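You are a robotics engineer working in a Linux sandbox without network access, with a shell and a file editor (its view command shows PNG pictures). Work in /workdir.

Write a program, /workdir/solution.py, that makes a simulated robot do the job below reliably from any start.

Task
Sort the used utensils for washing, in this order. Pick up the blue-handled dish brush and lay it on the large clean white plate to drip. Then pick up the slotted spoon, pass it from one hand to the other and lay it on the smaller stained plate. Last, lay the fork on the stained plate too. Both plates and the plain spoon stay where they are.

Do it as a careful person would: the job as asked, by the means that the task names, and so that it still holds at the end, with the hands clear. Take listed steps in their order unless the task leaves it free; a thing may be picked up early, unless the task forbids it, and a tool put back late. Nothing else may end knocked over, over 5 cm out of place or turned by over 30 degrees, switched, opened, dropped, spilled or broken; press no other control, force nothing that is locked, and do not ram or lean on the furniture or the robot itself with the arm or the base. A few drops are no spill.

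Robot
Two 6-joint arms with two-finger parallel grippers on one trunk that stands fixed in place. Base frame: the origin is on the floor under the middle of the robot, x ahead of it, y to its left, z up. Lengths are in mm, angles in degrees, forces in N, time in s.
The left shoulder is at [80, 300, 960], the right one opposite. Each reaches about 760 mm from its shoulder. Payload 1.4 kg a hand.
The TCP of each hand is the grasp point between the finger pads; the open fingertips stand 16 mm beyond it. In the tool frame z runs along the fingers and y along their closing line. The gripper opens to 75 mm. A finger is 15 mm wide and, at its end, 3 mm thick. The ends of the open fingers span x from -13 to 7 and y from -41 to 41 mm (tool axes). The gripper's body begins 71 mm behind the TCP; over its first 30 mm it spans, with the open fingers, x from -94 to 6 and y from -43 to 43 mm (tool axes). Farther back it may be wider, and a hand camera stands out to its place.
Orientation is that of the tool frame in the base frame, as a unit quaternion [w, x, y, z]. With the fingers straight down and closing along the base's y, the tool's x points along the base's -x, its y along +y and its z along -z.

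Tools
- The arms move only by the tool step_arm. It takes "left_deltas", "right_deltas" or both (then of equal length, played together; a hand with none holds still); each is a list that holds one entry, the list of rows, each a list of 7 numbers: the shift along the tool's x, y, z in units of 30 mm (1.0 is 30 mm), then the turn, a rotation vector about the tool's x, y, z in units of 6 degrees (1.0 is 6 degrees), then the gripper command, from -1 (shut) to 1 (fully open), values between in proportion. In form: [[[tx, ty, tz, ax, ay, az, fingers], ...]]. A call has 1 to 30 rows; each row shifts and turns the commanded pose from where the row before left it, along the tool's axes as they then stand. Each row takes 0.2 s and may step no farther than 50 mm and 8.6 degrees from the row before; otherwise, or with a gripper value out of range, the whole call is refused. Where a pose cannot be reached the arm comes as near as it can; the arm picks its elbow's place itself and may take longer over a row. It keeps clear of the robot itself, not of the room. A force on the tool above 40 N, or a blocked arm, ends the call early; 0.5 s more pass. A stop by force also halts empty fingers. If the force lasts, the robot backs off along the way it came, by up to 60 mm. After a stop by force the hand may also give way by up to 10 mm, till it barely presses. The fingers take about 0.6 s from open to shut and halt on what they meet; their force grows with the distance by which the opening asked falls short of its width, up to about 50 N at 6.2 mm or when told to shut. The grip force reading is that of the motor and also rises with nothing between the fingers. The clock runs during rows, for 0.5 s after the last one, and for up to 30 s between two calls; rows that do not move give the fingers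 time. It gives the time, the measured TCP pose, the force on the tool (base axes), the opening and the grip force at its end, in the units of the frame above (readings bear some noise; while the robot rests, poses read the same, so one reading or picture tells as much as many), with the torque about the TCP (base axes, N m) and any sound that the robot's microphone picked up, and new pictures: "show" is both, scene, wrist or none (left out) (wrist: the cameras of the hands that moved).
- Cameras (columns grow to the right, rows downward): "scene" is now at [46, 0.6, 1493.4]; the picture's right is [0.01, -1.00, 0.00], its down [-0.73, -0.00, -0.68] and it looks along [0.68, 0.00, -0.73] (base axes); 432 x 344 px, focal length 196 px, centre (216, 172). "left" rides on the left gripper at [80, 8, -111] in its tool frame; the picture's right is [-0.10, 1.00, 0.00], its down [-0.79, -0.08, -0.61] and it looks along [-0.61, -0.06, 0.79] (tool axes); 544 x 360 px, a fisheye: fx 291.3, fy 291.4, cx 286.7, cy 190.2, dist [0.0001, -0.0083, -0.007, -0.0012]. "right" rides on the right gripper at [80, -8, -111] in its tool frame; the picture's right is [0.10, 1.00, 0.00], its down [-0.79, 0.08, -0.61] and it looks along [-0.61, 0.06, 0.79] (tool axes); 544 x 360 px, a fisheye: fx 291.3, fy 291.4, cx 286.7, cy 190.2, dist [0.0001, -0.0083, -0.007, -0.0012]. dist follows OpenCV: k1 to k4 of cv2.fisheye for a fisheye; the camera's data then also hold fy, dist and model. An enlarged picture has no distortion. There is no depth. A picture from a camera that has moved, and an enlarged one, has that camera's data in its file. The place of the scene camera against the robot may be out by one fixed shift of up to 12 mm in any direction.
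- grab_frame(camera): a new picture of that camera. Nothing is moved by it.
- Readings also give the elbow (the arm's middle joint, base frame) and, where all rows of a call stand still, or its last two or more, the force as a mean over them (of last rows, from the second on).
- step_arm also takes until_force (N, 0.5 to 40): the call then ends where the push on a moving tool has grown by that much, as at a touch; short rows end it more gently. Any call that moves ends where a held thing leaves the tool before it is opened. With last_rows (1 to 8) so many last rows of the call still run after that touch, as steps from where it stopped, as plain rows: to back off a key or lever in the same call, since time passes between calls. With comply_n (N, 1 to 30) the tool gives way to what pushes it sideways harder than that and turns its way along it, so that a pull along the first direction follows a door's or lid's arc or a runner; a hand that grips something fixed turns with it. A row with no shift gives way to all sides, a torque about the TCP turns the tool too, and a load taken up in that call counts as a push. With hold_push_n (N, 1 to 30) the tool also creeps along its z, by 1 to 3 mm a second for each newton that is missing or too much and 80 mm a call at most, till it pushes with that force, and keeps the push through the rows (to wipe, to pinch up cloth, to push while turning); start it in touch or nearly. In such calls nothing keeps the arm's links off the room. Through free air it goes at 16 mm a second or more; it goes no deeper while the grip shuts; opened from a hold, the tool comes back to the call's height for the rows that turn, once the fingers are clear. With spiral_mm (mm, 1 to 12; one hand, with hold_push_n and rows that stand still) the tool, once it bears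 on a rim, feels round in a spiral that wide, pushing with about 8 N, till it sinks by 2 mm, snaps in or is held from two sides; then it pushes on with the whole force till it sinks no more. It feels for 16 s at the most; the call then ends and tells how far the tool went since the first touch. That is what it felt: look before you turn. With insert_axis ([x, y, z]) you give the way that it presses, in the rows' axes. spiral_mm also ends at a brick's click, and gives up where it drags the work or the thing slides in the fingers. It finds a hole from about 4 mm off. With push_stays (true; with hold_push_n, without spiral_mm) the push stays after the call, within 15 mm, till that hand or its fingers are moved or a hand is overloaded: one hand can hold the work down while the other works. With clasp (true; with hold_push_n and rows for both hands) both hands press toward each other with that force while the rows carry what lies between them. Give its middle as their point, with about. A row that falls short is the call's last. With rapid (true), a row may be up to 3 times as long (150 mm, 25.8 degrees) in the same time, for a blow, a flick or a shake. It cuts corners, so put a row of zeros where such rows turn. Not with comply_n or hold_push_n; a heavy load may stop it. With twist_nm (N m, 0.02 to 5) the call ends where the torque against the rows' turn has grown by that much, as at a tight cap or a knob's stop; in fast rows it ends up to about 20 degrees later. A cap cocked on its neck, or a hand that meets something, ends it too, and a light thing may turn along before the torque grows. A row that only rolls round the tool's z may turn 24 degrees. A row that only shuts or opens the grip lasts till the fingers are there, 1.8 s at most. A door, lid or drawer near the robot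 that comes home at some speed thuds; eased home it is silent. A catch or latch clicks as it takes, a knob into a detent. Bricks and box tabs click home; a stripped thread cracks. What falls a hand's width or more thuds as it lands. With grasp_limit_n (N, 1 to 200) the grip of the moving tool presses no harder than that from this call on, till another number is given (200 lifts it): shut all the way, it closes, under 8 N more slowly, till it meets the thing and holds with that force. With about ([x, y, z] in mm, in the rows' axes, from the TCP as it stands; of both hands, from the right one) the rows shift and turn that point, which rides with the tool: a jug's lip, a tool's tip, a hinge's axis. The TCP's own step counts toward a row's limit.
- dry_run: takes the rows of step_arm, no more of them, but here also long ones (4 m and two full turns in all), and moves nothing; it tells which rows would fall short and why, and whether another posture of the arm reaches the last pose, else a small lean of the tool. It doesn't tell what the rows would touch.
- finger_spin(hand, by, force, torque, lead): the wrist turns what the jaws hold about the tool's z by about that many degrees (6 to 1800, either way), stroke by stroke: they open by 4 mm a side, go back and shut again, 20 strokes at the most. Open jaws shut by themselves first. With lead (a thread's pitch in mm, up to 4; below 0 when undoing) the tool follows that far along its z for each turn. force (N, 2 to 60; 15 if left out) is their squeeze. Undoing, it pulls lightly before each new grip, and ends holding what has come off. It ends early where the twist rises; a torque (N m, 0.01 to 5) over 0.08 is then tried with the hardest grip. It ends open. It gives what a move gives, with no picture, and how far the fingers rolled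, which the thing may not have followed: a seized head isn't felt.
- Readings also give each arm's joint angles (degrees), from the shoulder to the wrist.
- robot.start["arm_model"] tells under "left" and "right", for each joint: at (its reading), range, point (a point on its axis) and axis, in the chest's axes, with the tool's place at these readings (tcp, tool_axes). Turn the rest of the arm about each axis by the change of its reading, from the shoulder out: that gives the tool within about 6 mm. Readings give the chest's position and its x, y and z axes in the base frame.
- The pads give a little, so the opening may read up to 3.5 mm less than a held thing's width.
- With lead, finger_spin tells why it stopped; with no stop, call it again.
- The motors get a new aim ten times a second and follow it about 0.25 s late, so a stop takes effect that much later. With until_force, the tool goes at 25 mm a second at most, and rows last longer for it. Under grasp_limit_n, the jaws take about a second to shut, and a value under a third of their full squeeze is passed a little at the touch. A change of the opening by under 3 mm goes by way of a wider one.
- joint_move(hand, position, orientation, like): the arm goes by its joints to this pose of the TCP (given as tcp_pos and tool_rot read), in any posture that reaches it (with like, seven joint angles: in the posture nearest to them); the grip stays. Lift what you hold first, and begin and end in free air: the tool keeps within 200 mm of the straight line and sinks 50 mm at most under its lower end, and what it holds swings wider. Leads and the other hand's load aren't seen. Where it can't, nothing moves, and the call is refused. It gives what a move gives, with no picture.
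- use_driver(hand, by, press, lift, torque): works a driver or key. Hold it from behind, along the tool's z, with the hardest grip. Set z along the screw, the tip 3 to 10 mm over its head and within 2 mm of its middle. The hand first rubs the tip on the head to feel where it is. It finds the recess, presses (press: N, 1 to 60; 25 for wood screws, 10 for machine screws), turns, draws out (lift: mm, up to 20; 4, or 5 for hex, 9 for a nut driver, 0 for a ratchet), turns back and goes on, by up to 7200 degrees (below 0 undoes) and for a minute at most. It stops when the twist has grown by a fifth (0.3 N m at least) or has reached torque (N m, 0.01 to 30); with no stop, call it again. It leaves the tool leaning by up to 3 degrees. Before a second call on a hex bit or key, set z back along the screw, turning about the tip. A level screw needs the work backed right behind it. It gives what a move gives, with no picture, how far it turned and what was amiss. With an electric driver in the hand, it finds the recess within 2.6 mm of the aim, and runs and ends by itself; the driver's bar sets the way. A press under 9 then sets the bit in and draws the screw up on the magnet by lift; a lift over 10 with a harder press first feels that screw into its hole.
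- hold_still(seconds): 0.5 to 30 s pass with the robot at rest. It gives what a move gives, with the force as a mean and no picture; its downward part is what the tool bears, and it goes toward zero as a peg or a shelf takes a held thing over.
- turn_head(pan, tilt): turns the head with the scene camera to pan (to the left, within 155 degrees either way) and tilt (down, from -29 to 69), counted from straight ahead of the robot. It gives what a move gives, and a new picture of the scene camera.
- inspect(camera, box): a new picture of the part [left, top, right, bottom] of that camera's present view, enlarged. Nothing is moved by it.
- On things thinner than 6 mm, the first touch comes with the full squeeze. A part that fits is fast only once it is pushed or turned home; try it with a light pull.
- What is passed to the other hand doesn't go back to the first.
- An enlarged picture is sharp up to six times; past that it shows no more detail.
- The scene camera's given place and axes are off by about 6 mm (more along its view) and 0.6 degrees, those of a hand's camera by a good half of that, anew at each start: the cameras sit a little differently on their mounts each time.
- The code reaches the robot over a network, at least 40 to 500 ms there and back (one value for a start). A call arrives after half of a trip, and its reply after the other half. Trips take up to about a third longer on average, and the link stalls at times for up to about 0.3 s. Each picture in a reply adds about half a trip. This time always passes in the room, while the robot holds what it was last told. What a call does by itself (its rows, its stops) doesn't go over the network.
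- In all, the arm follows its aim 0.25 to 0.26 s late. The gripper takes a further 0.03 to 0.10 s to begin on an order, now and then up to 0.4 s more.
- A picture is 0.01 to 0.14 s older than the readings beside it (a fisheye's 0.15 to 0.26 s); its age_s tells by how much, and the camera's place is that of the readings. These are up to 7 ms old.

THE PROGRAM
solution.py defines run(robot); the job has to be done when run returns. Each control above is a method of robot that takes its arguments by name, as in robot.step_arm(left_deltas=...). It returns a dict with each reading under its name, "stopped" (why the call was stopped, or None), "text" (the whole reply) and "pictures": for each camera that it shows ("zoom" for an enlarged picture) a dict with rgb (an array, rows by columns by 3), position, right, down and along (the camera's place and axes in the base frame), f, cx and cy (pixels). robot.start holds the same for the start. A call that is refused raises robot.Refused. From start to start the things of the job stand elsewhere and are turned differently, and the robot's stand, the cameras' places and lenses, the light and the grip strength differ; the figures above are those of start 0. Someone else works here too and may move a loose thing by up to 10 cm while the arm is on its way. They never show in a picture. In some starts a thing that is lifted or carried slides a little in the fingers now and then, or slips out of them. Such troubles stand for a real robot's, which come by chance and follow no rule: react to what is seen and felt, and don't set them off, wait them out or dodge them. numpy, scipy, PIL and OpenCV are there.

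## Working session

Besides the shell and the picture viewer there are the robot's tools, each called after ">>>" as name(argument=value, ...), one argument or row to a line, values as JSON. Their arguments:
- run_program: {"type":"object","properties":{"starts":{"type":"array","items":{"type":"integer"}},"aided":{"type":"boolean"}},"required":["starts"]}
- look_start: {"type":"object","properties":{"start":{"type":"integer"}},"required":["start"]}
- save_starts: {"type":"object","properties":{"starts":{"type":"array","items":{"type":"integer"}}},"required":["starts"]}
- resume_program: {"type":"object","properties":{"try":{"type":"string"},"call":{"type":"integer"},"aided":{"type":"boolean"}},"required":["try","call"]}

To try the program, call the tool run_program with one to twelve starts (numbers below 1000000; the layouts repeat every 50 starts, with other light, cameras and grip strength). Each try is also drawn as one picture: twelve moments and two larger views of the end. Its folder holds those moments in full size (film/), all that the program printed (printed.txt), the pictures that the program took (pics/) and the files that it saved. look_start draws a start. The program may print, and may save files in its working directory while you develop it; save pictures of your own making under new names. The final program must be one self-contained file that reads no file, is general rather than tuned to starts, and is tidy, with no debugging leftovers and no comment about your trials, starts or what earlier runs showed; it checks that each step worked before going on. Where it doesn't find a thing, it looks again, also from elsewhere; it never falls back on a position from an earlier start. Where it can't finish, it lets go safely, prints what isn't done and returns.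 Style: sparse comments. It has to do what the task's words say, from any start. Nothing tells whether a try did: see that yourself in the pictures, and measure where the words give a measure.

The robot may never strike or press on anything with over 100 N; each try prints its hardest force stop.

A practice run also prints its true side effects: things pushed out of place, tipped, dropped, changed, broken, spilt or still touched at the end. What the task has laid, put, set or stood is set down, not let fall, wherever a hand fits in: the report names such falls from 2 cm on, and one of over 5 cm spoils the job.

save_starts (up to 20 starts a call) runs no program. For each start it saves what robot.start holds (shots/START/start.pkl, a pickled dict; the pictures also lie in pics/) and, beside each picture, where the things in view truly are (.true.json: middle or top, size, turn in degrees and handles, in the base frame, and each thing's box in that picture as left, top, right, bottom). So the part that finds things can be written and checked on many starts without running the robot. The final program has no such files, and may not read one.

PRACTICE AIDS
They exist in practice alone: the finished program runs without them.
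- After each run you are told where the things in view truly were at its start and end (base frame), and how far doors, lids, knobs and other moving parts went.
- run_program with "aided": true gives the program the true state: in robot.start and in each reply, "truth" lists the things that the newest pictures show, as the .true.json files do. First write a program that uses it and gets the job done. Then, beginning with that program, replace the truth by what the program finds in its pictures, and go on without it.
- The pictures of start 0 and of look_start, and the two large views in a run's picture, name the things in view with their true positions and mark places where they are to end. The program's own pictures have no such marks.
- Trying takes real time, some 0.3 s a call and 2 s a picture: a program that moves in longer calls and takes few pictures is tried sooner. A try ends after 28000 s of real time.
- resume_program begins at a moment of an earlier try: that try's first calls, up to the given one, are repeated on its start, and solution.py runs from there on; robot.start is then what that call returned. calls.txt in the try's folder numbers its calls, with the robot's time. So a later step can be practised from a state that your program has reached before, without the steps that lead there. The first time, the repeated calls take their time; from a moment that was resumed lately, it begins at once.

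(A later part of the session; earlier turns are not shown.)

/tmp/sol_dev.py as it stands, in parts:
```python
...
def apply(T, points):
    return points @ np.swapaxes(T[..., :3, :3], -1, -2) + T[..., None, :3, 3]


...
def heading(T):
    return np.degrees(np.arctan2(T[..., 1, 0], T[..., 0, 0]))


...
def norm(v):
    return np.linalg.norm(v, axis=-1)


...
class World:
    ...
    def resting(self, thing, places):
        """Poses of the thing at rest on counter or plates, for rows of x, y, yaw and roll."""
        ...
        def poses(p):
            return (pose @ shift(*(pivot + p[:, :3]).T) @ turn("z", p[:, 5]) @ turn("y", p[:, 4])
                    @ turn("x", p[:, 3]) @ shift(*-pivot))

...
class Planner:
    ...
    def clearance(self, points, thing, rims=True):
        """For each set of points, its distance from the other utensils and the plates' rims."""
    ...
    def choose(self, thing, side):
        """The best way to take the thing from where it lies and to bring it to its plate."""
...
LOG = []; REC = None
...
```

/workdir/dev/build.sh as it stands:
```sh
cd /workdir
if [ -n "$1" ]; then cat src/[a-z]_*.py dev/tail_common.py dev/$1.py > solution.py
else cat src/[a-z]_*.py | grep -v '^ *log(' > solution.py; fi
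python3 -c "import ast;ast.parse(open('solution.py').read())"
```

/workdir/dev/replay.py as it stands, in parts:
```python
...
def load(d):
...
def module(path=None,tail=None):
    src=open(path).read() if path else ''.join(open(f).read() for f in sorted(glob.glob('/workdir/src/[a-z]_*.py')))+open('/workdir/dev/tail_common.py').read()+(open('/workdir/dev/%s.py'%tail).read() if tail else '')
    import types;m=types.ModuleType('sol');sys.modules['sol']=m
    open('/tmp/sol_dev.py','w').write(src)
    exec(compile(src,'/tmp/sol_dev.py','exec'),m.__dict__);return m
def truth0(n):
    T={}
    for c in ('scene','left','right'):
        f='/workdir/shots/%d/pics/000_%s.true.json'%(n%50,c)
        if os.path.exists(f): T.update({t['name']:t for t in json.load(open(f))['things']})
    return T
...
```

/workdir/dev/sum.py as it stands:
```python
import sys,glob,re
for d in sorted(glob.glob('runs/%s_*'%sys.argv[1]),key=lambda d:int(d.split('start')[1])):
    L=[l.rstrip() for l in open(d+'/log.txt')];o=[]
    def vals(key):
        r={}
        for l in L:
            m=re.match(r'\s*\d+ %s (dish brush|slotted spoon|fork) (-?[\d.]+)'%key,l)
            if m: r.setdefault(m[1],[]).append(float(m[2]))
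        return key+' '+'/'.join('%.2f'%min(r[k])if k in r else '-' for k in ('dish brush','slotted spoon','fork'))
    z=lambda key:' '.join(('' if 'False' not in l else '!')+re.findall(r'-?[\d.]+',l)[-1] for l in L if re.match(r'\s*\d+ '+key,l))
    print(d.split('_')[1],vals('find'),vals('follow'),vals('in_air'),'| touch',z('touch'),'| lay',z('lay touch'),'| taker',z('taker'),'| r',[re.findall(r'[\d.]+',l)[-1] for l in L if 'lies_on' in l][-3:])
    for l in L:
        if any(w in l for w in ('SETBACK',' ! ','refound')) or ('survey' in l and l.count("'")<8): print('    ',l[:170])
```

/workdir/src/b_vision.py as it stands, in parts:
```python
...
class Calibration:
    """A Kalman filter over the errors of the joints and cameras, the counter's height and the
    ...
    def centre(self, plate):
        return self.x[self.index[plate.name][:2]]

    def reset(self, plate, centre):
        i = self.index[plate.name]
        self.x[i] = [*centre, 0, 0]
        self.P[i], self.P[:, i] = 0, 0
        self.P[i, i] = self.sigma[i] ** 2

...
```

```bash
cd /workdir; cat dev/p1.py | head -50; python3 - <<'E'
import json
print(json.dumps(json.load(open('/workdir/shots/3/pics/000_scene.true.json')))[:2500])
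E
nproc
```

```text
import sys,time;sys.path.insert(0,'dev')
from replay import *
S=module()
class B(S.Body):
    def __init__(s): s.calibration=S.Calibration();s.calibration.x[s.calibration.index['counter']]=868
for n in range(40):
    T=truth0(n)
    if len([k for k in ('dish brush','slotted spoon','fork','dinner plate','used plate') if k in T])<5: print(n,'missing',list(T));continue
    b=B();c=b.calibration;w=S.World(b);P=S.Planner(w)
    c.reset(S.CLEAN_PLATE,T['dinner plate']['centre'][:2]);c.reset(S.STAINED_PLATE,T['used plate']['centre'][:2])
    for name,th in (('dish brush',S.BRUSH),('slotted spoon',S.SPOON),('fork',S.FORK)):
        w.poses[th]=w.resting(th,np.array([[*T[name]['centre'][:2],T[name]['yaw'],0]]))[0]
    out=[]
    for th,side,plate,aside in ((S.BRUSH,'right',S.CLEAN_PLATE,[0]),(S.SPOON,'right',S.STAINED_PLATE,[18,-18]),(S.FORK,'left',S.STAINED_PLATE,[20,-20,26,-26,32,-32])):
        S.LOG.clear();o='none'
        for k,(hand,s,op,flip,skew) in enumerate(P.grips(th,side)):
            o=' '.join(S.LOG[-1].split()[-9::2]).replace('.00','')
            g=S.Grip(S.inverse(w.poses[th])@hand@S.turn('z',0),s,op);sd=side
            if th is S.SPOON:
                cost,pose,g=P.passing(g,0);sd='left';o+=' |'+' '.join(S.LOG[-1].split()[1:]).replace('.00','')
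            cost,h,pose=P.laying(th,sd,g,0,plate,aside);o+=' lay %.0f'%cost
            if cost<40: w.poses[th]=pose;break
        out.append(o+(' k%d'%k if k else ''))
    print(n,' || '.join(out))
{"time_s": 0.0, "things": [{"name": "dish brush", "centre": [616.0, -160.0, 888.0], "size": [250.0, 50.0, 39.0], "yaw": 4.0, "tilt": 0, "foot_top_z": [868.0, 907.0], "handles": [[551.0, -165.0, 881.0]], "box": [215, 120, 236, 162]}, {"name": "dinner plate", "centre": [508.0, -385.0, 880.0], "size": [270.0, 266.0, 25.0], "yaw": 96.0, "tilt": 0, "foot_top_z": [868.0, 893.0], "box": [251, 127, 316, 173]}, {"name": "slotted spoon", "centre": [648.0, -38.0, 878.0], "size": [188.0, 48.0, 20.0], "yaw": -4.0, "tilt": 0, "foot_top_z": [867.0, 889.0], "box": [193, 124, 203, 156]}, {"name": "used plate", "centre": [631.0, 148.0, 878.0], "size": [200.0, 197.0, 20.0], "yaw": -81.0, "tilt": 0, "foot_top_z": [868.0, 888.0], "box": [133, 130, 179, 164]}, {"name": "fork", "centre": [505.0, 319.0, 878.0], "size": [171.0, 23.0, 20.0], "yaw": -14.0, "tilt": 0, "foot_top_z": [868.0, 888.0], "box": [109, 159, 122, 187]}, {"name": "top bench drawer unit drawer", "centre": [668.0, 200.0, 744.0], "handles": [[422.0, 200.0, 761.0]], "moves": "slides", "axis": [-1.0, 0.0, 0.0], "now": 0.0, "shut_open": [0.0, 475.0], "box": [111, 189, 215, 210]}, {"name": "left bench cupboard door", "centre": [469.0, -233.0, 491.0], "handles": [[422.0, -328.0, 707.0]], "moves": "turns", "axis": [0.0, 0.0, -1.0], "pivot": [460.0, -91.0, 490.0], "now": 0.0, "shut_open": [0.0, 108.0], "box": [217, 179, 275, 228]}]}
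2
```

```bash
cd /workdir; cat > dev/mc.py <<'E'
import sys,time;sys.path.insert(0,'/workdir/dev')
from replay import *
S=module()
class B(S.Body):
    def __init__(s): s.calibration=S.Calibration();s.calibration.x[s.calibration.index['counter']]=868
NAMES=(('dish brush',S.BRUSH),('slotted spoon',S.SPOON),('fork',S.FORK))
def world(n):
    T=truth0(n)
    b=B();c=b.calibration;w=S.World(b);P=S.Planner(w)
    c.reset(S.CLEAN_PLATE,T['dinner plate']['centre'][:2]);c.reset(S.STAINED_PLATE,T['used plate']['centre'][:2])
    for name,th in NAMES: w.poses[th]=w.resting(th,np.array([[*T[name]['centre'][:2],T[name]['yaw'],0]]))[0]
    return w,P
def cost(P,th,side):
    S.LOG.clear()
    try: way=P.choose(th,side)
    except S.Setback: return 999,None
    return float(S.LOG[-1].split()[-1]),way
def free(w,P,th,pose):
    pts=S.apply(pose,th.hull)
    if P.clearance(pts[None],th)[0]<8: return False
    return all((S.norm(pts[:,:2]-w.calibration.centre(p))>p.radius).all() for p in S.PLATES)
if __name__=='__main__':
    rng=np.random.default_rng(int(sys.argv[1]));bad=0;tot=0
    for n in range(40):
        out=[]
        for name,th in NAMES:
            w,P=world(n);side='left' if th is S.FORK else 'right'
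            for _,o in NAMES:
                if o is th: break
                w.poses.pop(o)
            p0=w.poses[th];out.append('%s %.0f'%(name[:4],cost(P,th,side)[0]))
            for k in range(3):
                for _ in range(200):
                    a=rng.uniform(0,6.28);d=rng.uniform(55,100);yaw=S.heading(p0)+rng.uniform(-20,20)
                    pl=np.array([[p0[0,3]+d*np.cos(a),p0[1,3]+d*np.sin(a),yaw,0]])
                    pose=w.resting(th,pl)[0]
                    if free(w,P,th,pose): break
                else: continue
                w.poses[th]=pose;c,way=cost(P,th,side);tot+=1
                if c>60: out.append('[%s c%.0f %s]'%(pl[0,:3].round(),c,way));bad+=c>150
        print(n,' '.join(out),flush=True)
    print(bad,tot)
E
time timeout 560 python3 dev/mc.py 0
```

```text
0 dish 2 slot 1 fork 1
1 dish 6 slot 4 fork 0
2 dish 6 slot 6 [[640.  78. 184.] c999 None] fork 0
3 dish 5 slot 4 [[707.  41.  12.] c999 None] fork 5
4 dish 0 slot 5 fork 0
5 dish 6 slot 8 fork 0
6 dish 7 slot 5 fork 0
7 dish 0 slot 6 fork 0
8 dish 12 slot 7 [[696. -61. 165.] c999 None] fork 0
9 dish 6 slot 7 fork 7
10 dish 0 slot 5 fork 0
11 dish 0 slot 5 fork 0
12 dish 4 slot 10 fork 0
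13 dish 8 slot 5 fork 0
14 dish 2 slot 5 fork 0
15 dish 0 slot 1 fork 0
16 dish 0 slot 5 fork 0
17 dish 0 slot 4 fork 0
18 dish 5 slot 13 [[ 693.   73. -158.] c999 None] fork 2
19 dish 5 slot 4 fork 0
20 dish 11 slot 13 fork 2
21 dish 0 slot 1 fork 0
22 dish 0 slot 5 fork 0
23 dish 7 slot 4 [[727.  31.  13.] c999 None] [[696.  75. -10.] c999 None] fork 0
24 dish 0 slot 1 fork 0
25 dish 9 slot 28 [[440. 183. -20.] c61 [-74.   0.  45.  28.]] fork 5
26 dish 5 slot 2 fork 0
27 dish 8 slot 16 [[680. -48. 164.] c98 [ 22. 180.  45.  28.]] fork 0
28 dish 0 slot 1 fork 0
29 dish 7 slot 7 fork 4
30 dish 6 slot 6 fork 1
31 dish 2 slot 2 fork 0
32 dish 7 slot 4 fork 11
33 dish 0 slot 1 fork 0
34 dish 0 slot 6 fork 0
35 dish 6 slot 8 [[714.  22.  -6.] c999 None] fork 4 [[640. 486. 105.] c999 None] [[623. 445. 100.] c84 [ 28.   0.  45. -28.]]
36 dish 3 slot 1 [[ 693.  -29. -166.] c999 None] fork 8
37 dish 6 slot 5 [[737. -39.  -7.] c999 None] fork 0
38 dish 4 slot 4 fork 0
39 dish 11 slot 13 fork 6
10 360
real	1m32.800s
user	1m29.028s
sys	0m3.833s
```

```bash
cd /workdir; sh dev/build.sh t_full; python3 -c "import solution"; echo ok
```

```text
ok
```

>>> run_program(
  starts=[14,15,16,17,18,20,25,26,27,29,35,39],
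  aided=true,
)

```text
start 14: the program ran to its end; ended at 228 s after 161 calls; force stops 0; side effects: none; picture: runs/013_start14/film.png
truly, at the start (base frame, mm): dish brush middle [550.0, -126.0, 888.0], turned 0.0 degrees; dinner plate middle [563.0, -362.0, 880.0], turned 47.0 degrees; slotted spoon middle [468.0, -17.0, 878.0], turned -18.0 degrees; used plate middle [467.0, 167.0, 878.0], turned -12.0 degrees; fork middle [422.0, 419.0, 878.0], turned 20.0 degrees; top bench drawer unit drawer middle [618.0, 150.0, 744.0], slid to 0.0 (shut 0.0, open 475.0); left bench cupboard door middle [419.0, -283.0, 491.0], turned to 0.0 degrees (shut 0.0, open 108.0); second bench drawer unit drawer middle [618.0, 150.0, 609.0], slid to 0.0 (shut 0.0, open 475.0)
truly, at the end (base frame, mm): dish brush middle [565.0, -360.0, 908.0], turned -6.0 degrees; dinner plate middle [563.0, -362.0, 880.0], turned 47.0 degrees; slotted spoon middle [463.0, 185.0, 890.0], turned 163.0 degrees; used plate middle [467.0, 167.0, 878.0], turned -12.0 degrees; fork middle [467.0, 140.0, 887.0], turned -17.0 degrees
truly, parts that move: top bench drawer unit drawer slides from 0 (shut) to 475 (open) mm: 0 at the start, 0 to 0 on the way, 0 at the end; left bench cupboard door turns from 0 (shut) to 108 (open) degrees: 0 at the start, 0 to 0 on the way, 0 at the end; second bench drawer unit drawer slides from 0 (shut) to 475 (open) mm: 0 at the start, 0 to 0 on the way, 0 at the end

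start 15: the program ran to its end; ended at 327 s after 235 calls; force stops 0; side effects: none; picture: runs/013_start15/film.png
truly, at the start (base frame, mm): dish brush middle [502.0, -128.0, 888.0], turned 1.0 degrees; dinner plate middle [471.0, -434.0, 880.0], turned 145.0 degrees; slotted spoon middle [496.0, -39.0, 878.0], turned -178.0 degrees; used plate middle [509.0, 200.0, 878.0], turned 2.0 degrees; fork middle [443.0, 459.0, 878.0], turned 12.0 degrees; top bench drawer unit drawer middle [568.0, 200.0, 744.0], slid to 0.0 (shut 0.0, open 475.0)
truly, at the end (base frame, mm): dish brush middle [477.0, -435.0, 908.0], turned -18.0 degrees; dinner plate middle [471.0, -434.0, 880.0], turned 145.0 degrees; slotted spoon middle [500.0, 181.0, 890.0], turned -15.0 degrees; used plate middle [509.0, 200.0, 878.0], turned 2.0 degrees; fork middle [513.0, 214.0, 886.0], turned -6.0 degrees
truly, parts that move: top bench drawer unit drawer slides from 0 (shut) to 475 (open) mm: 0 at the start, 0 to 0 on the way, 0 at the end; second bench drawer unit drawer slides from 0 (shut) to 475 (open) mm: 0 at the start, 0 to 0 on the way, 0 at the end; left bench cupboard door turns from 0 (shut) to 108 (open) degrees: 0 at the start, 0 to 0 on the way, 0 at the end; right bench cupboard door turns from 0 (shut) to 108 (open) degrees: 0 at the start, 0 to 0 on the way, 0 at the end; third bench drawer unit drawer slides from 0 (shut) to 475 (open) mm: 0 at the start, 0 to 0 on the way, 0 at the end; red stop button slides from 0 (shut) to 4 (open) mm: -0 at the start, -0 to -0 on the way, -0 at the end; green wash button slides from 0 (shut) to 4 (open) mm: -0 at the start, -0 to -0 on the way, -0 at the end
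slotted spoon: the left hand does not hold the slotted spoon

start 16: the program ran to its end; ended at 228 s after 167 calls; force stops 0; side effects: none; picture: runs/013_start16/film.png
truly, at the start (base frame, mm): dish brush middle [488.0, -128.0, 888.0], turned 178.0 degrees; dinner plate middle [493.0, -342.0, 880.0], turned -82.0 degrees; slotted spoon middle [570.0, -54.0, 878.0], turned 0.0 degrees; used plate middle [448.0, 143.0, 878.0], turned -128.0 degrees; fork middle [581.0, 362.0, 878.0], turned -25.0 degrees; top bench drawer unit drawer middle [618.0, 250.0, 744.0], slid to 0.0 (shut 0.0, open 475.0); second bench drawer unit drawer middle [618.0, 250.0, 609.0], slid to 0.0 (shut 0.0, open 475.0); left bench cupboard door middle [419.0, -183.0, 491.0], turned to 0.0 degrees (shut 0.0, open 108.0); right bench cupboard door middle [419.0, -467.0, 491.0], turned to 0.0 degrees (shut 0.0, open 108.0)
truly, at the end (base frame, mm): dish brush middle [486.0, -344.0, 908.0], turned 174.0 degrees; dinner plate middle [493.0, -342.0, 880.0], turned -82.0 degrees; slotted spoon middle [461.0, 160.0, 890.0], turned 159.0 degrees; used plate middle [448.0, 143.0, 878.0], turned -128.0 degrees; fork middle [448.0, 125.0, 886.0], turned -16.0 degrees
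truly, parts that move: top bench drawer unit drawer slides from 0 (shut) to 475 (open) mm: 0 at the start, 0 to 0 on the way, 0 at the end; second bench drawer unit drawer slides from 0 (shut) to 475 (open) mm: 0 at the start, 0 to 0 on the way, 0 at the end; left bench cupboard door turns from 0 (shut) to 108 (open) degrees: 0 at the start, 0 to 0 on the way, 0 at the end; right bench cupboard door turns from 0 (shut) to 108 (open) degrees: 0 at the start, 0 to 0 on the way, 0 at the end; green wash button slides from 0 (shut) to 4 (open) mm: -0 at the start, -0 to -0 on the way, -0 at the end; belt switch turns from 0 (shut) to 50 (open) degrees: 0 at the start, 0 to 0 on the way, 0 at the end; red stop button slides from 0 (shut) to 4 (open) mm: -0 at the start, -0 to -0 on the way, -0 at the end; main switch turns from 0 (shut) to 90 (open) degrees: 0 at the start, 0 to 0 on the way, 0 at the end

start 17: the program ran to its end; ended at 278 s after 175 calls; force stops 0; side effects: none; picture: runs/013_start17/film.png
truly, at the start (base frame, mm): dish brush middle [445.0, -85.0, 888.0], turned 178.0 degrees; dinner plate middle [444.0, -293.0, 880.0], turned -99.0 degrees; slotted spoon middle [427.0, 35.0, 878.0], turned -17.0 degrees; used plate middle [500.0, 213.0, 878.0], turned -90.0 degrees; fork middle [440.0, 430.0, 878.0], turned -59.0 degrees; top bench drawer unit drawer middle [568.0, 200.0, 744.0], slid to 0.0 (shut 0.0, open 475.0)
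truly, at the end (base frame, mm): dish brush middle [434.0, -292.0, 908.0], turned 179.0 degrees; dinner plate middle [444.0, -293.0, 880.0], turned -99.0 degrees; slotted spoon middle [494.0, 200.0, 889.0], turned 165.0 degrees; used plate middle [500.0, 213.0, 878.0], turned -90.0 degrees; fork middle [512.0, 240.0, 888.0], turned 158.0 degrees
truly, parts that move: top bench drawer unit drawer slides from 0 (shut) to 475 (open) mm: 0 at the start, 0 to 0 on the way, 0 at the end; second bench drawer unit drawer slides from 0 (shut) to 475 (open) mm: 0 at the start, 0 to 0 on the way, 0 at the end; red stop button slides from 0 (shut) to 4 (open) mm: -0 at the start, -0 to -0 on the way, -0 at the end; green wash button slides from 0 (shut) to 4 (open) mm: -0 at the start, -0 to -0 on the way, -0 at the end; belt switch turns from 0 (shut) to 50 (open) degrees: 0 at the start, 0 to 0 on the way, 0 at the end; left bench cupboard door turns from 0 (shut) to 108 (open) degrees: 0 at the start, 0 to 0 on the way, 0 at the end; third bench drawer unit drawer slides from 0 (shut) to 475 (open) mm: 0 at the start, 0 to 0 on the way, 0 at the end; main switch turns from 0 (shut) to 90 (open) degrees: 0 at the start, 0 to 0 on the way, 0 at the end
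dish brush: the dish brush is no longer where it was

start 18: the program ran to its end; ended at 235 s after 171 calls; force stops 0; side effects: none; picture: runs/013_start18/film.png
truly, at the start (base frame, mm): dish brush middle [582.0, -80.0, 888.0], turned 0.0 degrees; dinner plate middle [591.0, -347.0, 880.0], turned 46.0 degrees; slotted spoon middle [623.0, 32.0, 878.0], turned -167.0 degrees; used plate middle [590.0, 215.0, 878.0], turned 91.0 degrees; fork middle [440.0, 440.0, 878.0], turned -24.0 degrees; top bench drawer unit drawer middle [618.0, 250.0, 744.0], slid to 0.0 (shut 0.0, open 475.0); second bench drawer unit drawer middle [618.0, 250.0, 609.0], slid to 0.0 (shut 0.0, open 475.0); left bench cupboard door middle [419.0, -183.0, 491.0], turned to 0.0 degrees (shut 0.0, open 108.0); right bench cupboard door middle [419.0, -467.0, 491.0], turned to 0.0 degrees (shut 0.0, open 108.0)
truly, at the end (base frame, mm): dish brush middle [600.0, -348.0, 908.0], turned -5.0 degrees; dinner plate middle [591.0, -347.0, 880.0], turned 46.0 degrees; slotted spoon middle [604.0, 200.0, 890.0], turned -11.0 degrees; used plate middle [591.0, 215.0, 878.0], turned 91.0 degrees; fork middle [598.0, 240.0, 887.0], turned -4.0 degrees
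truly, parts that move: top bench drawer unit drawer slides from 0 (shut) to 475 (open) mm: 0 at the start, 0 to 0 on the way, 0 at the end; second bench drawer unit drawer slides from 0 (shut) to 475 (open) mm: 0 at the start, 0 to 0 on the way, 0 at the end; left bench cupboard door turns from 0 (shut) to 108 (open) degrees: 0 at the start, 0 to 0 on the way, 0 at the end; right bench cupboard door turns from 0 (shut) to 108 (open) degrees: 0 at the start, 0 to 0 on the way, 0 at the end; red stop button slides from 0 (shut) to 4 (open) mm: -0 at the start, -0 to -0 on the way, -0 at the end; green wash button slides from 0 (shut) to 4 (open) mm: -0 at the start, -0 to -0 on the way, -0 at the end; belt switch turns from 0 (shut) to 50 (open) degrees: 0 at the start, 0 to 0 on the way, 0 at the end; third bench drawer unit drawer slides from 0 (shut) to 475 (open) mm: 0 at the start, 0 to 0 on the way, 0 at the end

start 20: the program ran to its end; ended at 414 s after 270 calls; force stops 0; side effects: none; picture: runs/013_start20/film.png
truly, at the start (base frame, mm): dish brush middle [533.0, -97.0, 888.0], turned -169.0 degrees; dinner plate middle [601.0, -403.0, 880.0], turned 103.0 degrees; slotted spoon middle [516.0, 42.0, 878.0], turned 11.0 degrees; used plate middle [592.0, 231.0, 878.0], turned -16.0 degrees; fork middle [496.0, 405.0, 878.0], turned 16.0 degrees; top bench drawer unit drawer middle [618.0, 250.0, 744.0], slid to 0.0 (shut 0.0, open 475.0); second bench drawer unit drawer middle [618.0, 250.0, 609.0], slid to 0.0 (shut 0.0, open 475.0); left bench cupboard door middle [419.0, -183.0, 491.0], turned to 0.0 degrees (shut 0.0, open 108.0); right bench cupboard door middle [419.0, -467.0, 491.0], turned to 0.0 degrees (shut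 0.0, open 108.0)
truly, at the end (base frame, mm): dish brush middle [597.0, -401.0, 908.0], turned 171.0 degrees; dinner plate middle [601.0, -403.0, 880.0], turned 103.0 degrees; slotted spoon middle [593.0, 245.0, 889.0], turned 175.0 degrees; used plate middle [592.0, 231.0, 878.0], turned -16.0 degrees; fork middle [599.0, 206.0, 887.0], turned 0.0 degrees
truly, parts that move: top bench drawer unit drawer slides from 0 (shut) to 475 (open) mm: 0 at the start, 0 to 0 on the way, 0 at the end; second bench drawer unit drawer slides from 0 (shut) to 475 (open) mm: 0 at the start, 0 to 0 on the way, 0 at the end; left bench cupboard door turns from 0 (shut) to 108 (open) degrees: 0 at the start, 0 to 0 on the way, 0 at the end; right bench cupboard door turns from 0 (shut) to 108 (open) degrees: 0 at the start, 0 to 0 on the way, 0 at the end; red stop button slides from 0 (shut) to 4 (open) mm: -0 at the start, -0 to -0 on the way, -0 at the end; green wash button slides from 0 (shut) to 4 (open) mm: -0 at the start, -0 to -0 on the way, -0 at the end; belt switch turns from 0 (shut) to 50 (open) degrees: 0 at the start, 0 to 0 on the way, 0 at the end; third bench drawer unit drawer slides from 0 (shut) to 475 (open) mm: 0 at the start, 0 to 0 on the way, 0 at the end
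slotted spoon: stopped in row 1 (right hand): the held thing left the tool; the commanded pose is now the measured one
slotted spoon: stopped in row 1 (right hand): the held thing left the tool; the commanded pose is now the measured one
fork: stopped in row 10 (left hand): the held thing left the tool; the commanded pose is now the measured one

start 25: the program ran to its end; ended at 453 s after 238 calls; force stops 0; side effects: none; picture: runs/013_start25/film.png
truly, at the start (base frame, mm): dish brush middle [597.0, -33.0, 888.0], turned -4.0 degrees; dinner plate middle [587.0, -354.0, 880.0], turned -1.0 degrees; slotted spoon middle [477.0, 112.0, 878.0], turned -26.0 degrees; used plate middle [645.0, 299.0, 878.0], turned 94.0 degrees; fork middle [437.0, 440.0, 878.0], turned -78.0 degrees; top bench drawer unit drawer middle [668.0, 300.0, 744.0], slid to 0.0 (shut 0.0, open 475.0); right bench cupboard door middle [469.0, -417.0, 491.0], turned to 0.0 degrees (shut 0.0, open 108.0)
truly, at the end (base frame, mm): dish brush middle [596.0, -357.0, 908.0], turned -5.0 degrees; dinner plate middle [587.0, -354.0, 880.0], turned 0.0 degrees; slotted spoon middle [649.0, 315.0, 890.0], turned -179.0 degrees; used plate middle [645.0, 299.0, 878.0], turned 94.0 degrees; fork middle [664.0, 275.0, 887.0], turned 5.0 degrees
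truly, parts that move: top bench drawer unit drawer slides from 0 (shut) to 475 (open) mm: 0 at the start, 0 to 0 on the way, 0 at the end; right bench cupboard door turns from 0 (shut) to 108 (open) degrees: 0 at the start, 0 to 0 on the way, 0 at the end; second bench drawer unit drawer slides from 0 (shut) to 475 (open) mm: 0 at the start, 0 to 0 on the way, 0 at the end; red stop button slides from 0 (shut) to 4 (open) mm: -0 at the start, -0 to -0 on the way, -0 at the end; green wash button slides from 0 (shut) to 4 (open) mm: -0 at the start, -0 to -0 on the way, -0 at the end; left bench cupboard door turns from 0 (shut) to 108 (open) degrees: 0 at the start, 0 to 0 on the way, 0 at the end; third bench drawer unit drawer slides from 0 (shut) to 475 (open) mm: 0 at the start, 0 to 0 on the way, 0 at the end; belt switch turns from 0 (shut) to 50 (open) degrees: 0 at the start, 0 to 0 on the way, 0 at the end
dish brush: the dish brush is no longer where it was
slotted spoon: stopped in row 18 (right hand): the held thing left the tool; the commanded pose is now the measured one

start 26: the program ran to its end; ended at 243 s after 166 calls; force stops 0; side effects: none; picture: runs/013_start26/film.png
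truly, at the start (base frame, mm): dish brush middle [538.0, -172.0, 888.0], turned -172.0 degrees; dinner plate middle [586.0, -425.0, 880.0], turned -76.0 degrees; slotted spoon middle [570.0, -35.0, 878.0], turned -147.0 degrees; used plate middle [523.0, 175.0, 878.0], turned -171.0 degrees; fork middle [439.0, 437.0, 878.0], turned -175.0 degrees; top bench drawer unit drawer middle [618.0, 250.0, 744.0], slid to 0.0 (shut 0.0, open 475.0); second bench drawer unit drawer middle [618.0, 250.0, 609.0], slid to 0.0 (shut 0.0, open 475.0); left bench cupboard door middle [419.0, -183.0, 491.0], turned to 0.0 degrees (shut 0.0, open 108.0); right bench cupboard door middle [419.0, -467.0, 491.0], turned to 0.0 degrees (shut 0.0, open 108.0)
truly, at the end (base frame, mm): dish brush middle [579.0, -420.0, 908.0], turned 167.0 degrees; dinner plate middle [586.0, -425.0, 880.0], turned -76.0 degrees; slotted spoon middle [525.0, 157.0, 890.0], turned -15.0 degrees; used plate middle [523.0, 175.0, 878.0], turned -171.0 degrees; fork middle [530.0, 201.0, 888.0], turned 166.0 degrees
truly, parts that move: top bench drawer unit drawer slides from 0 (shut) to 475 (open) mm: 0 at the start, 0 to 0 on the way, 0 at the end; second bench drawer unit drawer slides from 0 (shut) to 475 (open) mm: 0 at the start, 0 to 0 on the way, 0 at the end; left bench cupboard door turns from 0 (shut) to 108 (open) degrees: 0 at the start, 0 to 0 on the way, 0 at the end; right bench cupboard door turns from 0 (shut) to 108 (open) degrees: 0 at the start, 0 to 0 on the way, 0 at the end; red stop button slides from 0 (shut) to 4 (open) mm: -0 at the start, -0 to -0 on the way, -0 at the end; green wash button slides from 0 (shut) to 4 (open) mm: -0 at the start, -0 to -0 on the way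, -0 at the end; third bench drawer unit drawer slides from 0 (shut) to 475 (open) mm: 0 at the start, 0 to 0 on the way, 0 at the end

start 27: the program ran to its end; ended at 275 s after 171 calls; force stops 0; side effects: none; picture: runs/013_start27/film.png
truly, at the start (base frame, mm): dish brush middle [600.0, -96.0, 888.0], turned -179.0 degrees; dinner plate middle [565.0, -307.0, 880.0], turned 166.0 degrees; slotted spoon middle [609.0, 14.0, 878.0], turned 162.0 degrees; used plate middle [511.0, 206.0, 878.0], turned -172.0 degrees; fork middle [442.0, 414.0, 878.0], turned 116.0 degrees; top bench drawer unit drawer middle [618.0, 250.0, 744.0], slid to 0.0 (shut 0.0, open 475.0); second bench drawer unit drawer middle [618.0, 250.0, 609.0], slid to 0.0 (shut 0.0, open 475.0); left bench cupboard door middle [419.0, -183.0, 491.0], turned to 0.0 degrees (shut 0.0, open 108.0); right bench cupboard door middle [419.0, -467.0, 491.0], turned to 0.0 degrees (shut 0.0, open 108.0)
truly, at the end (base frame, mm): dish brush middle [555.0, -306.0, 908.0], turned 176.0 degrees; dinner plate middle [565.0, -307.0, 880.0], turned 167.0 degrees; slotted spoon middle [515.0, 190.0, 890.0], turned -10.0 degrees; used plate middle [511.0, 206.0, 878.0], turned -172.0 degrees; fork middle [526.0, 232.0, 889.0], turned 172.0 degrees
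truly, parts that move: top bench drawer unit drawer slides from 0 (shut) to 475 (open) mm: 0 at the start, 0 to 0 on the way, 0 at the end; second bench drawer unit drawer slides from 0 (shut) to 475 (open) mm: 0 at the start, 0 to 0 on the way, 0 at the end; left bench cupboard door turns from 0 (shut) to 108 (open) degrees: 0 at the start, 0 to 0 on the way, 0 at the end; right bench cupboard door turns from 0 (shut) to 108 (open) degrees: 0 at the start, 0 to 0 on the way, 0 at the end; red stop button slides from 0 (shut) to 4 (open) mm: -0 at the start, -0 to -0 on the way, -0 at the end; green wash button slides from 0 (shut) to 4 (open) mm: -0 at the start, -0 to -0 on the way, -0 at the end; third bench drawer unit drawer slides from 0 (shut) to 475 (open) mm: 0 at the start, 0 to 0 on the way, 0 at the end

start 29: the program ran to its end; ended at 417 s after 197 calls; force stops 0; side effects: none; picture: runs/013_start29/film.png
truly, at the start (base frame, mm): dish brush middle [633.0, -130.0, 888.0], turned 0.0 degrees; dinner plate middle [538.0, -373.0, 880.0], turned 66.0 degrees; slotted spoon middle [653.0, -40.0, 878.0], turned 0.0 degrees; used plate middle [633.0, 170.0, 878.0], turned -90.0 degrees; fork middle [540.0, 325.0, 878.0], turned 19.0 degrees; top bench drawer unit drawer middle [568.0, 200.0, 744.0], slid to 0.0 (shut 0.0, open 475.0)
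truly, at the end (base frame, mm): dish brush middle [542.0, -372.0, 908.0], turned -9.0 degrees; dinner plate middle [538.0, -373.0, 880.0], turned 66.0 degrees; slotted spoon middle [621.0, 158.0, 890.0], turned 168.0 degrees; used plate middle [633.0, 170.0, 878.0], turned -90.0 degrees; fork middle [649.0, 194.0, 887.0], turned -13.0 degrees
truly, parts that move: top bench drawer unit drawer slides from 0 (shut) to 475 (open) mm: 0 at the start, 0 to 0 on the way, 0 at the end; red stop button slides from 0 (shut) to 4 (open) mm: -0 at the start, -0 to -0 on the way, -0 at the end; second bench drawer unit drawer slides from 0 (shut) to 475 (open) mm: 0 at the start, 0 to 0 on the way, 0 at the end; green wash button slides from 0 (shut) to 4 (open) mm: -0 at the start, -0 to -0 on the way, -0 at the end; belt switch turns from 0 (shut) to 50 (open) degrees: 0 at the start, 0 to 0 on the way, 0 at the end; main switch turns from 0 (shut) to 90 (open) degrees: 0 at the start, 0 to 0 on the way, 0 at the end; third bench drawer unit drawer slides from 0 (shut) to 475 (open) mm: 0 at the start, 0 to 0 on the way, 0 at the end
fork: the fork is no longer where it was

start 35: the program ran to its end; ended at 295 s after 198 calls; force stops 0; side effects: none; picture: runs/013_start35/film.png
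truly, at the start (base frame, mm): dish brush middle [627.0, -130.0, 888.0], turned 0.0 degrees; dinner plate middle [545.0, -361.0, 880.0], turned -101.0 degrees; slotted spoon middle [647.0, -40.0, 878.0], turned 0.0 degrees; used plate middle [546.0, 183.0, 878.0], turned -86.0 degrees; fork middle [563.0, 432.0, 878.0], turned 87.0 degrees; top bench drawer unit drawer middle [568.0, 200.0, 744.0], slid to 0.0 (shut 0.0, open 475.0)
truly, at the end (base frame, mm): dish brush middle [546.0, -444.0, 908.0], turned -16.0 degrees; dinner plate middle [537.0, -440.0, 880.0], turned -99.0 degrees; slotted spoon middle [528.0, 171.0, 890.0], turned 165.0 degrees; used plate middle [546.0, 183.0, 878.0], turned -86.0 degrees; fork middle [560.0, 203.0, 887.0], turned -20.0 degrees
truly, parts that move: top bench drawer unit drawer slides from 0 (shut) to 475 (open) mm: 0 at the start, 0 to 0 on the way, 0 at the end; second bench drawer unit drawer slides from 0 (shut) to 475 (open) mm: 0 at the start, 0 to 0 on the way, 0 at the end; red stop button slides from 0 (shut) to 4 (open) mm: -0 at the start, -0 to -0 on the way, -0 at the end; green wash button slides from 0 (shut) to 4 (open) mm: -0 at the start, -0 to -0 on the way, -0 at the end; belt switch turns from 0 (shut) to 50 (open) degrees: 0 at the start, 0 to 0 on the way, 0 at the end; third bench drawer unit drawer slides from 0 (shut) to 475 (open) mm: 0 at the start, 0 to 0 on the way, 0 at the end; main switch turns from 0 (shut) to 90 (open) degrees: 0 at the start, 0 to 0 on the way, 0 at the end
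dish brush: the large plate is not to be seen

start 39: the program ran to its end; ended at 238 s after 166 calls; force stops 0; side effects: none; picture: runs/013_start39/film.png
truly, at the start (base frame, mm): dish brush middle [511.0, -228.0, 888.0], turned 168.0 degrees; dinner plate middle [584.0, -467.0, 880.0], turned 10.0 degrees; slotted spoon middle [618.0, -91.0, 878.0], turned -1.0 degrees; used plate middle [622.0, 107.0, 878.0], turned -180.0 degrees; fork middle [501.0, 372.0, 878.0], turned -178.0 degrees; top bench drawer unit drawer middle [668.0, 200.0, 744.0], slid to 0.0 (shut 0.0, open 475.0); left bench cupboard door middle [469.0, -233.0, 491.0], turned to 0.0 degrees (shut 0.0, open 108.0)
truly, at the end (base frame, mm): dish brush middle [580.0, -467.0, 908.0], turned 161.0 degrees; dinner plate middle [584.0, -467.0, 880.0], turned 10.0 degrees; slotted spoon middle [608.0, 94.0, 890.0], turned 160.0 degrees; used plate middle [624.0, 107.0, 878.0], turned 179.0 degrees; fork middle [636.0, 126.0, 888.0], turned 155.0 degrees
truly, parts that move: top bench drawer unit drawer slides from 0 (shut) to 475 (open) mm: 0 at the start, 0 to 0 on the way, 0 at the end; left bench cupboard door turns from 0 (shut) to 108 (open) degrees: 0 at the start, 0 to 0 on the way, 0 at the end; second bench drawer unit drawer slides from 0 (shut) to 475 (open) mm: 0 at the start, 0 to 0 on the way, 0 at the end; right bench cupboard door turns from 0 (shut) to 108 (open) degrees: 0 at the start, 0 to 0 on the way, 0 at the end; third bench drawer unit drawer slides from 0 (shut) to 475 (open) mm: 0 at the start, 0 to 0 on the way, 0 at the end; red stop button slides from 0 (shut) to 4 (open) mm: -0 at the start, -0 to -0 on the way, -0 at the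 end; green wash button slides from 0 (shut) to 4 (open) mm: -0 at the start, -0 to -0 on the way, -0 at the end; belt switch turns from 0 (shut) to 50 (open) degrees: 0 at the start, 0 to 0 on the way, 0 at the end
```

```bash
cd /workdir; python3 dev/sum.py 013; echo; sed -n '/choose slotted/,/choose fork/p' runs/013_start15/log.txt
```

```text
start14 find 0.80/0.66/0.75 follow 0.79/0.68/0.66 in_air 0.79/0.60/0.61 | touch 1.3 -1.5 | lay 0.2 -4.6 1. | taker -1.7 | r ['6.2', '20.2', '28.2']
start15 find 0.81/0.66/0.77 follow 0.78/0.57/0.54 in_air 0.73/0.35/0.66 | touch 1. 0.6 -9. | lay -4.5 !-8.8 -6.9 | taker -2.9 -0. | r ['9.8', '19.7', '13.1']
     108 SETBACK slotted spoon: the left hand does not hold the slotted spoon
start16 find 0.73/0.66/0.67 follow 0.81/0.67/0.71 in_air 0.60/0.57/0.62 | touch 0.5 -0.9 | lay -2.1 -0.5 -1.6 | taker 2. | r ['10.8', '19.2', '19.7']
start17 find 0.69/0.62/0.77 follow 0.61/0.65/0.72 in_air 0.60/0.62/0.75 | touch 1.8 -0.1 | lay -3.6 -0.8 -0.6 | taker 2.1 | r ['13.5', '16.7', '27.6']
      49 SETBACK dish brush: the dish brush is no longer where it was
start18 find 0.82/0.68/0.77 follow 0.70/0.49/0.66 in_air 0.77/0.62/0.72 | touch 0.6 -0.2 | lay -1.9 -3.3 -1.1 | taker -0. | r ['13.1', '22.2', '23.8']
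start20 find 0.71/0.68/0.77 follow 0.75/0.53/0.66 in_air 0.58/0.53/0.61 | touch 0.1 0.6 0.4 -1.1 -0.4 | lay 0. -5.7 -1.2 | taker -0.1 | r ['9.1', '15.', '26.']
      90   ! stopped in row 1 (right hand): the held thing left the tool; the commanded pose is now the measured one
      90 SETBACK slotted spoon: stopped in row 1 (right hand): the held thing left the tool; the commanded pose is now the measured one
     119   ! stopped in row 1 (right hand): the held thing left the tool; the commanded pose is now the measured one
     119 SETBACK slotted spoon: stopped in row 1 (right hand): the held thing left the tool; the commanded pose is now the measured one
     213   ! stopped in row 10 (left hand): the held thing left the tool; the commanded pose is now the measured one
     213 SETBACK fork: stopped in row 10 (left hand): the held thing left the tool; the commanded pose is now the measured one
start25 find 0.79/0.68/0.79 follow 0.47/0.53/0.58 in_air 0.68/0.57/0.60 | touch 1.7 1.8 -0.1 1.3 | lay 1. -3.7 2.3 | taker 0.3 | r ['13.7', '16.6', '29.5']
      51 SETBACK dish brush: the dish brush is no longer where it was
     118   ! stopped in row 18 (right hand): the held thing left the tool; the commanded pose is now the measured one
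     118 SETBACK slotted spoon: stopped in row 18 (right hand): the held thing left the tool; the commanded pose is now the measured one
start26 find 0.71/0.66/0.78 follow 0.79/0.54/0.75 in_air 0.54/0.61/0.77 | touch 1.4 1.4 | lay -2.1 -0.3 -0.1 | taker 0.9 | r ['13.3', '19.5', '25.9']
start27 find 0.72/0.70/0.68 follow 0.72/0.53/0.80 in_air 0.57/0.65/0.71 | touch 1.7 -0.5 | lay -1.2 1. -2.5 | taker -0.9 | r ['14.1', '18.1', '28.7']
start29 find 0.77/0.65/0.75 follow 0.69/0.69/0.65 in_air 0.74/0.60/0.69 | touch 0.6 1. | lay -4.3 -3.8 -0.8 | taker 2.2 | r ['7.6', '20.4', '26.6']
     147 SETBACK fork: the fork is no longer where it was
start35 find 0.79/0.66/0.79 follow 0.69/0.63/0.68 in_air 0.77/0.57/0.68 | touch 1.4 0.1 | lay 1.8 -4.3 -2.6 | taker -2. | r ['13.4', '25.1', '21.6']
      64 SETBACK dish brush: the large plate is not to be seen
      78 plate refound large plate [ -6.  -78.4]
start39 find 0.71/0.68/0.74 follow 0.84/0.65/0.75 in_air 0.60/0.63/0.83 | touch 0.5 1. | lay 0.2 -4.2 1.4 | taker -0.7 | r ['8.5', '24.9', '20.']
     159 plate refound stained plate [2.3 0.2]

 78 choose slotted spoon [ 14. 180.  39.   0.] 0.90
 81 follow slotted spoon 0.66 [-0.4  1.4 -0.4] -0.30
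 83 follow slotted spoon 0.58 [3.6 0.9 0. ] -0.38
 89 touch True [2.6 3.8 1. ]
 90 hold right 7.80 7.31
 92 hold right 7.80 7.31
 92 passing 0.60 [465.7 -26.  926.9] -90.00
 94 hold right 7.80 7.31
 95 in_air slotted spoon 0.81 [ 5.6 -0.4 -3.1 -0.4 -1.1  0.3]
 99 in_air slotted spoon 0.36 [-10.8   9.5  -9.4   0.1  -2.2   3.9]
101 in_air slotted spoon 0.35 [-12.9   9.1  -9.4  -0.4  -2.    4.1]
101 hold right 7.80 7.93
107 taker off [-0.3  0.7 -2.9]
108 hold left 0.00 18.62
108 SETBACK slotted spoon: the left hand does not hold the slotted spoon
135 find slotted spoon 0.72 -1.19
135 choose slotted spoon [ 14. 180.  39.   0.] 0.90
138 follow slotted spoon 0.66 [ 1.3  2.7 -0.1] 0.14
140 follow slotted spoon 0.57 [-0.2  3.3  0. ] -0.05
145 touch True [ 2.1 -0.7  0.6]
146 hold right 8.10 7.31
148 hold right 8.10 7.31
148 passing 0.60 [464.7 -26.  926.6] -90.00
152 hold right 8.10 7.31
153 in_air slotted spoon 0.83 [ 2.6 -2.  -2.   0.4 -1.9 -0.5]
157 in_air slotted spoon 0.46 [-9.6 10.4 -8.4 -1.3 -1.   4.6]
159 in_air slotted spoon 0.49 [-5.5  0.4  2.8  0.6  0.6  1.2]
159 hold right 8.10 7.60
161 taker off [-0.3 -0.9 -0. ]
162 hold left 21.90 18.62
163 hold left 21.90 18.62
166 hold left 21.90 18.62
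166 hold left 21.90 18.62
167 in_air slotted spoon 0.68 [16.5 -8.9 -1.6  1.4  5.2 -1. ]
167 laying 0.99 [500.9 179.3 891.3] -15.00
170 hold left 21.90 18.12
171 in_air slotted spoon 0.64 [-14.2   1.   -0.3   3.6  -3.2  -1.6]
171 laying 1.17 [500.9 179.3 891.3] -15.00
174 hold left 21.90 19.57
175 in_air slotted spoon 0.73 [-7.7 -1.1 -0.6  1.5 -4.2 -1.7]
175 laying 1.19 [500.9 179.3 891.3] -15.00
178 hold left 21.90 16.71
179 in_air slotted spoon 0.72 [-4.3 -0.4  1.2 -0.1  0.3 -0.2]
180 hold left 21.90 15.88
185 lay touch False [-3.7  1.1 -8.8]
191 find slotted spoon 0.74 -1.19
191 lies_on slotted spoon [102.3  90.7  20.5]
193 find fork 0.80 0.00
193 choose fork [-25.   0.  21.   0.] 0.34
```

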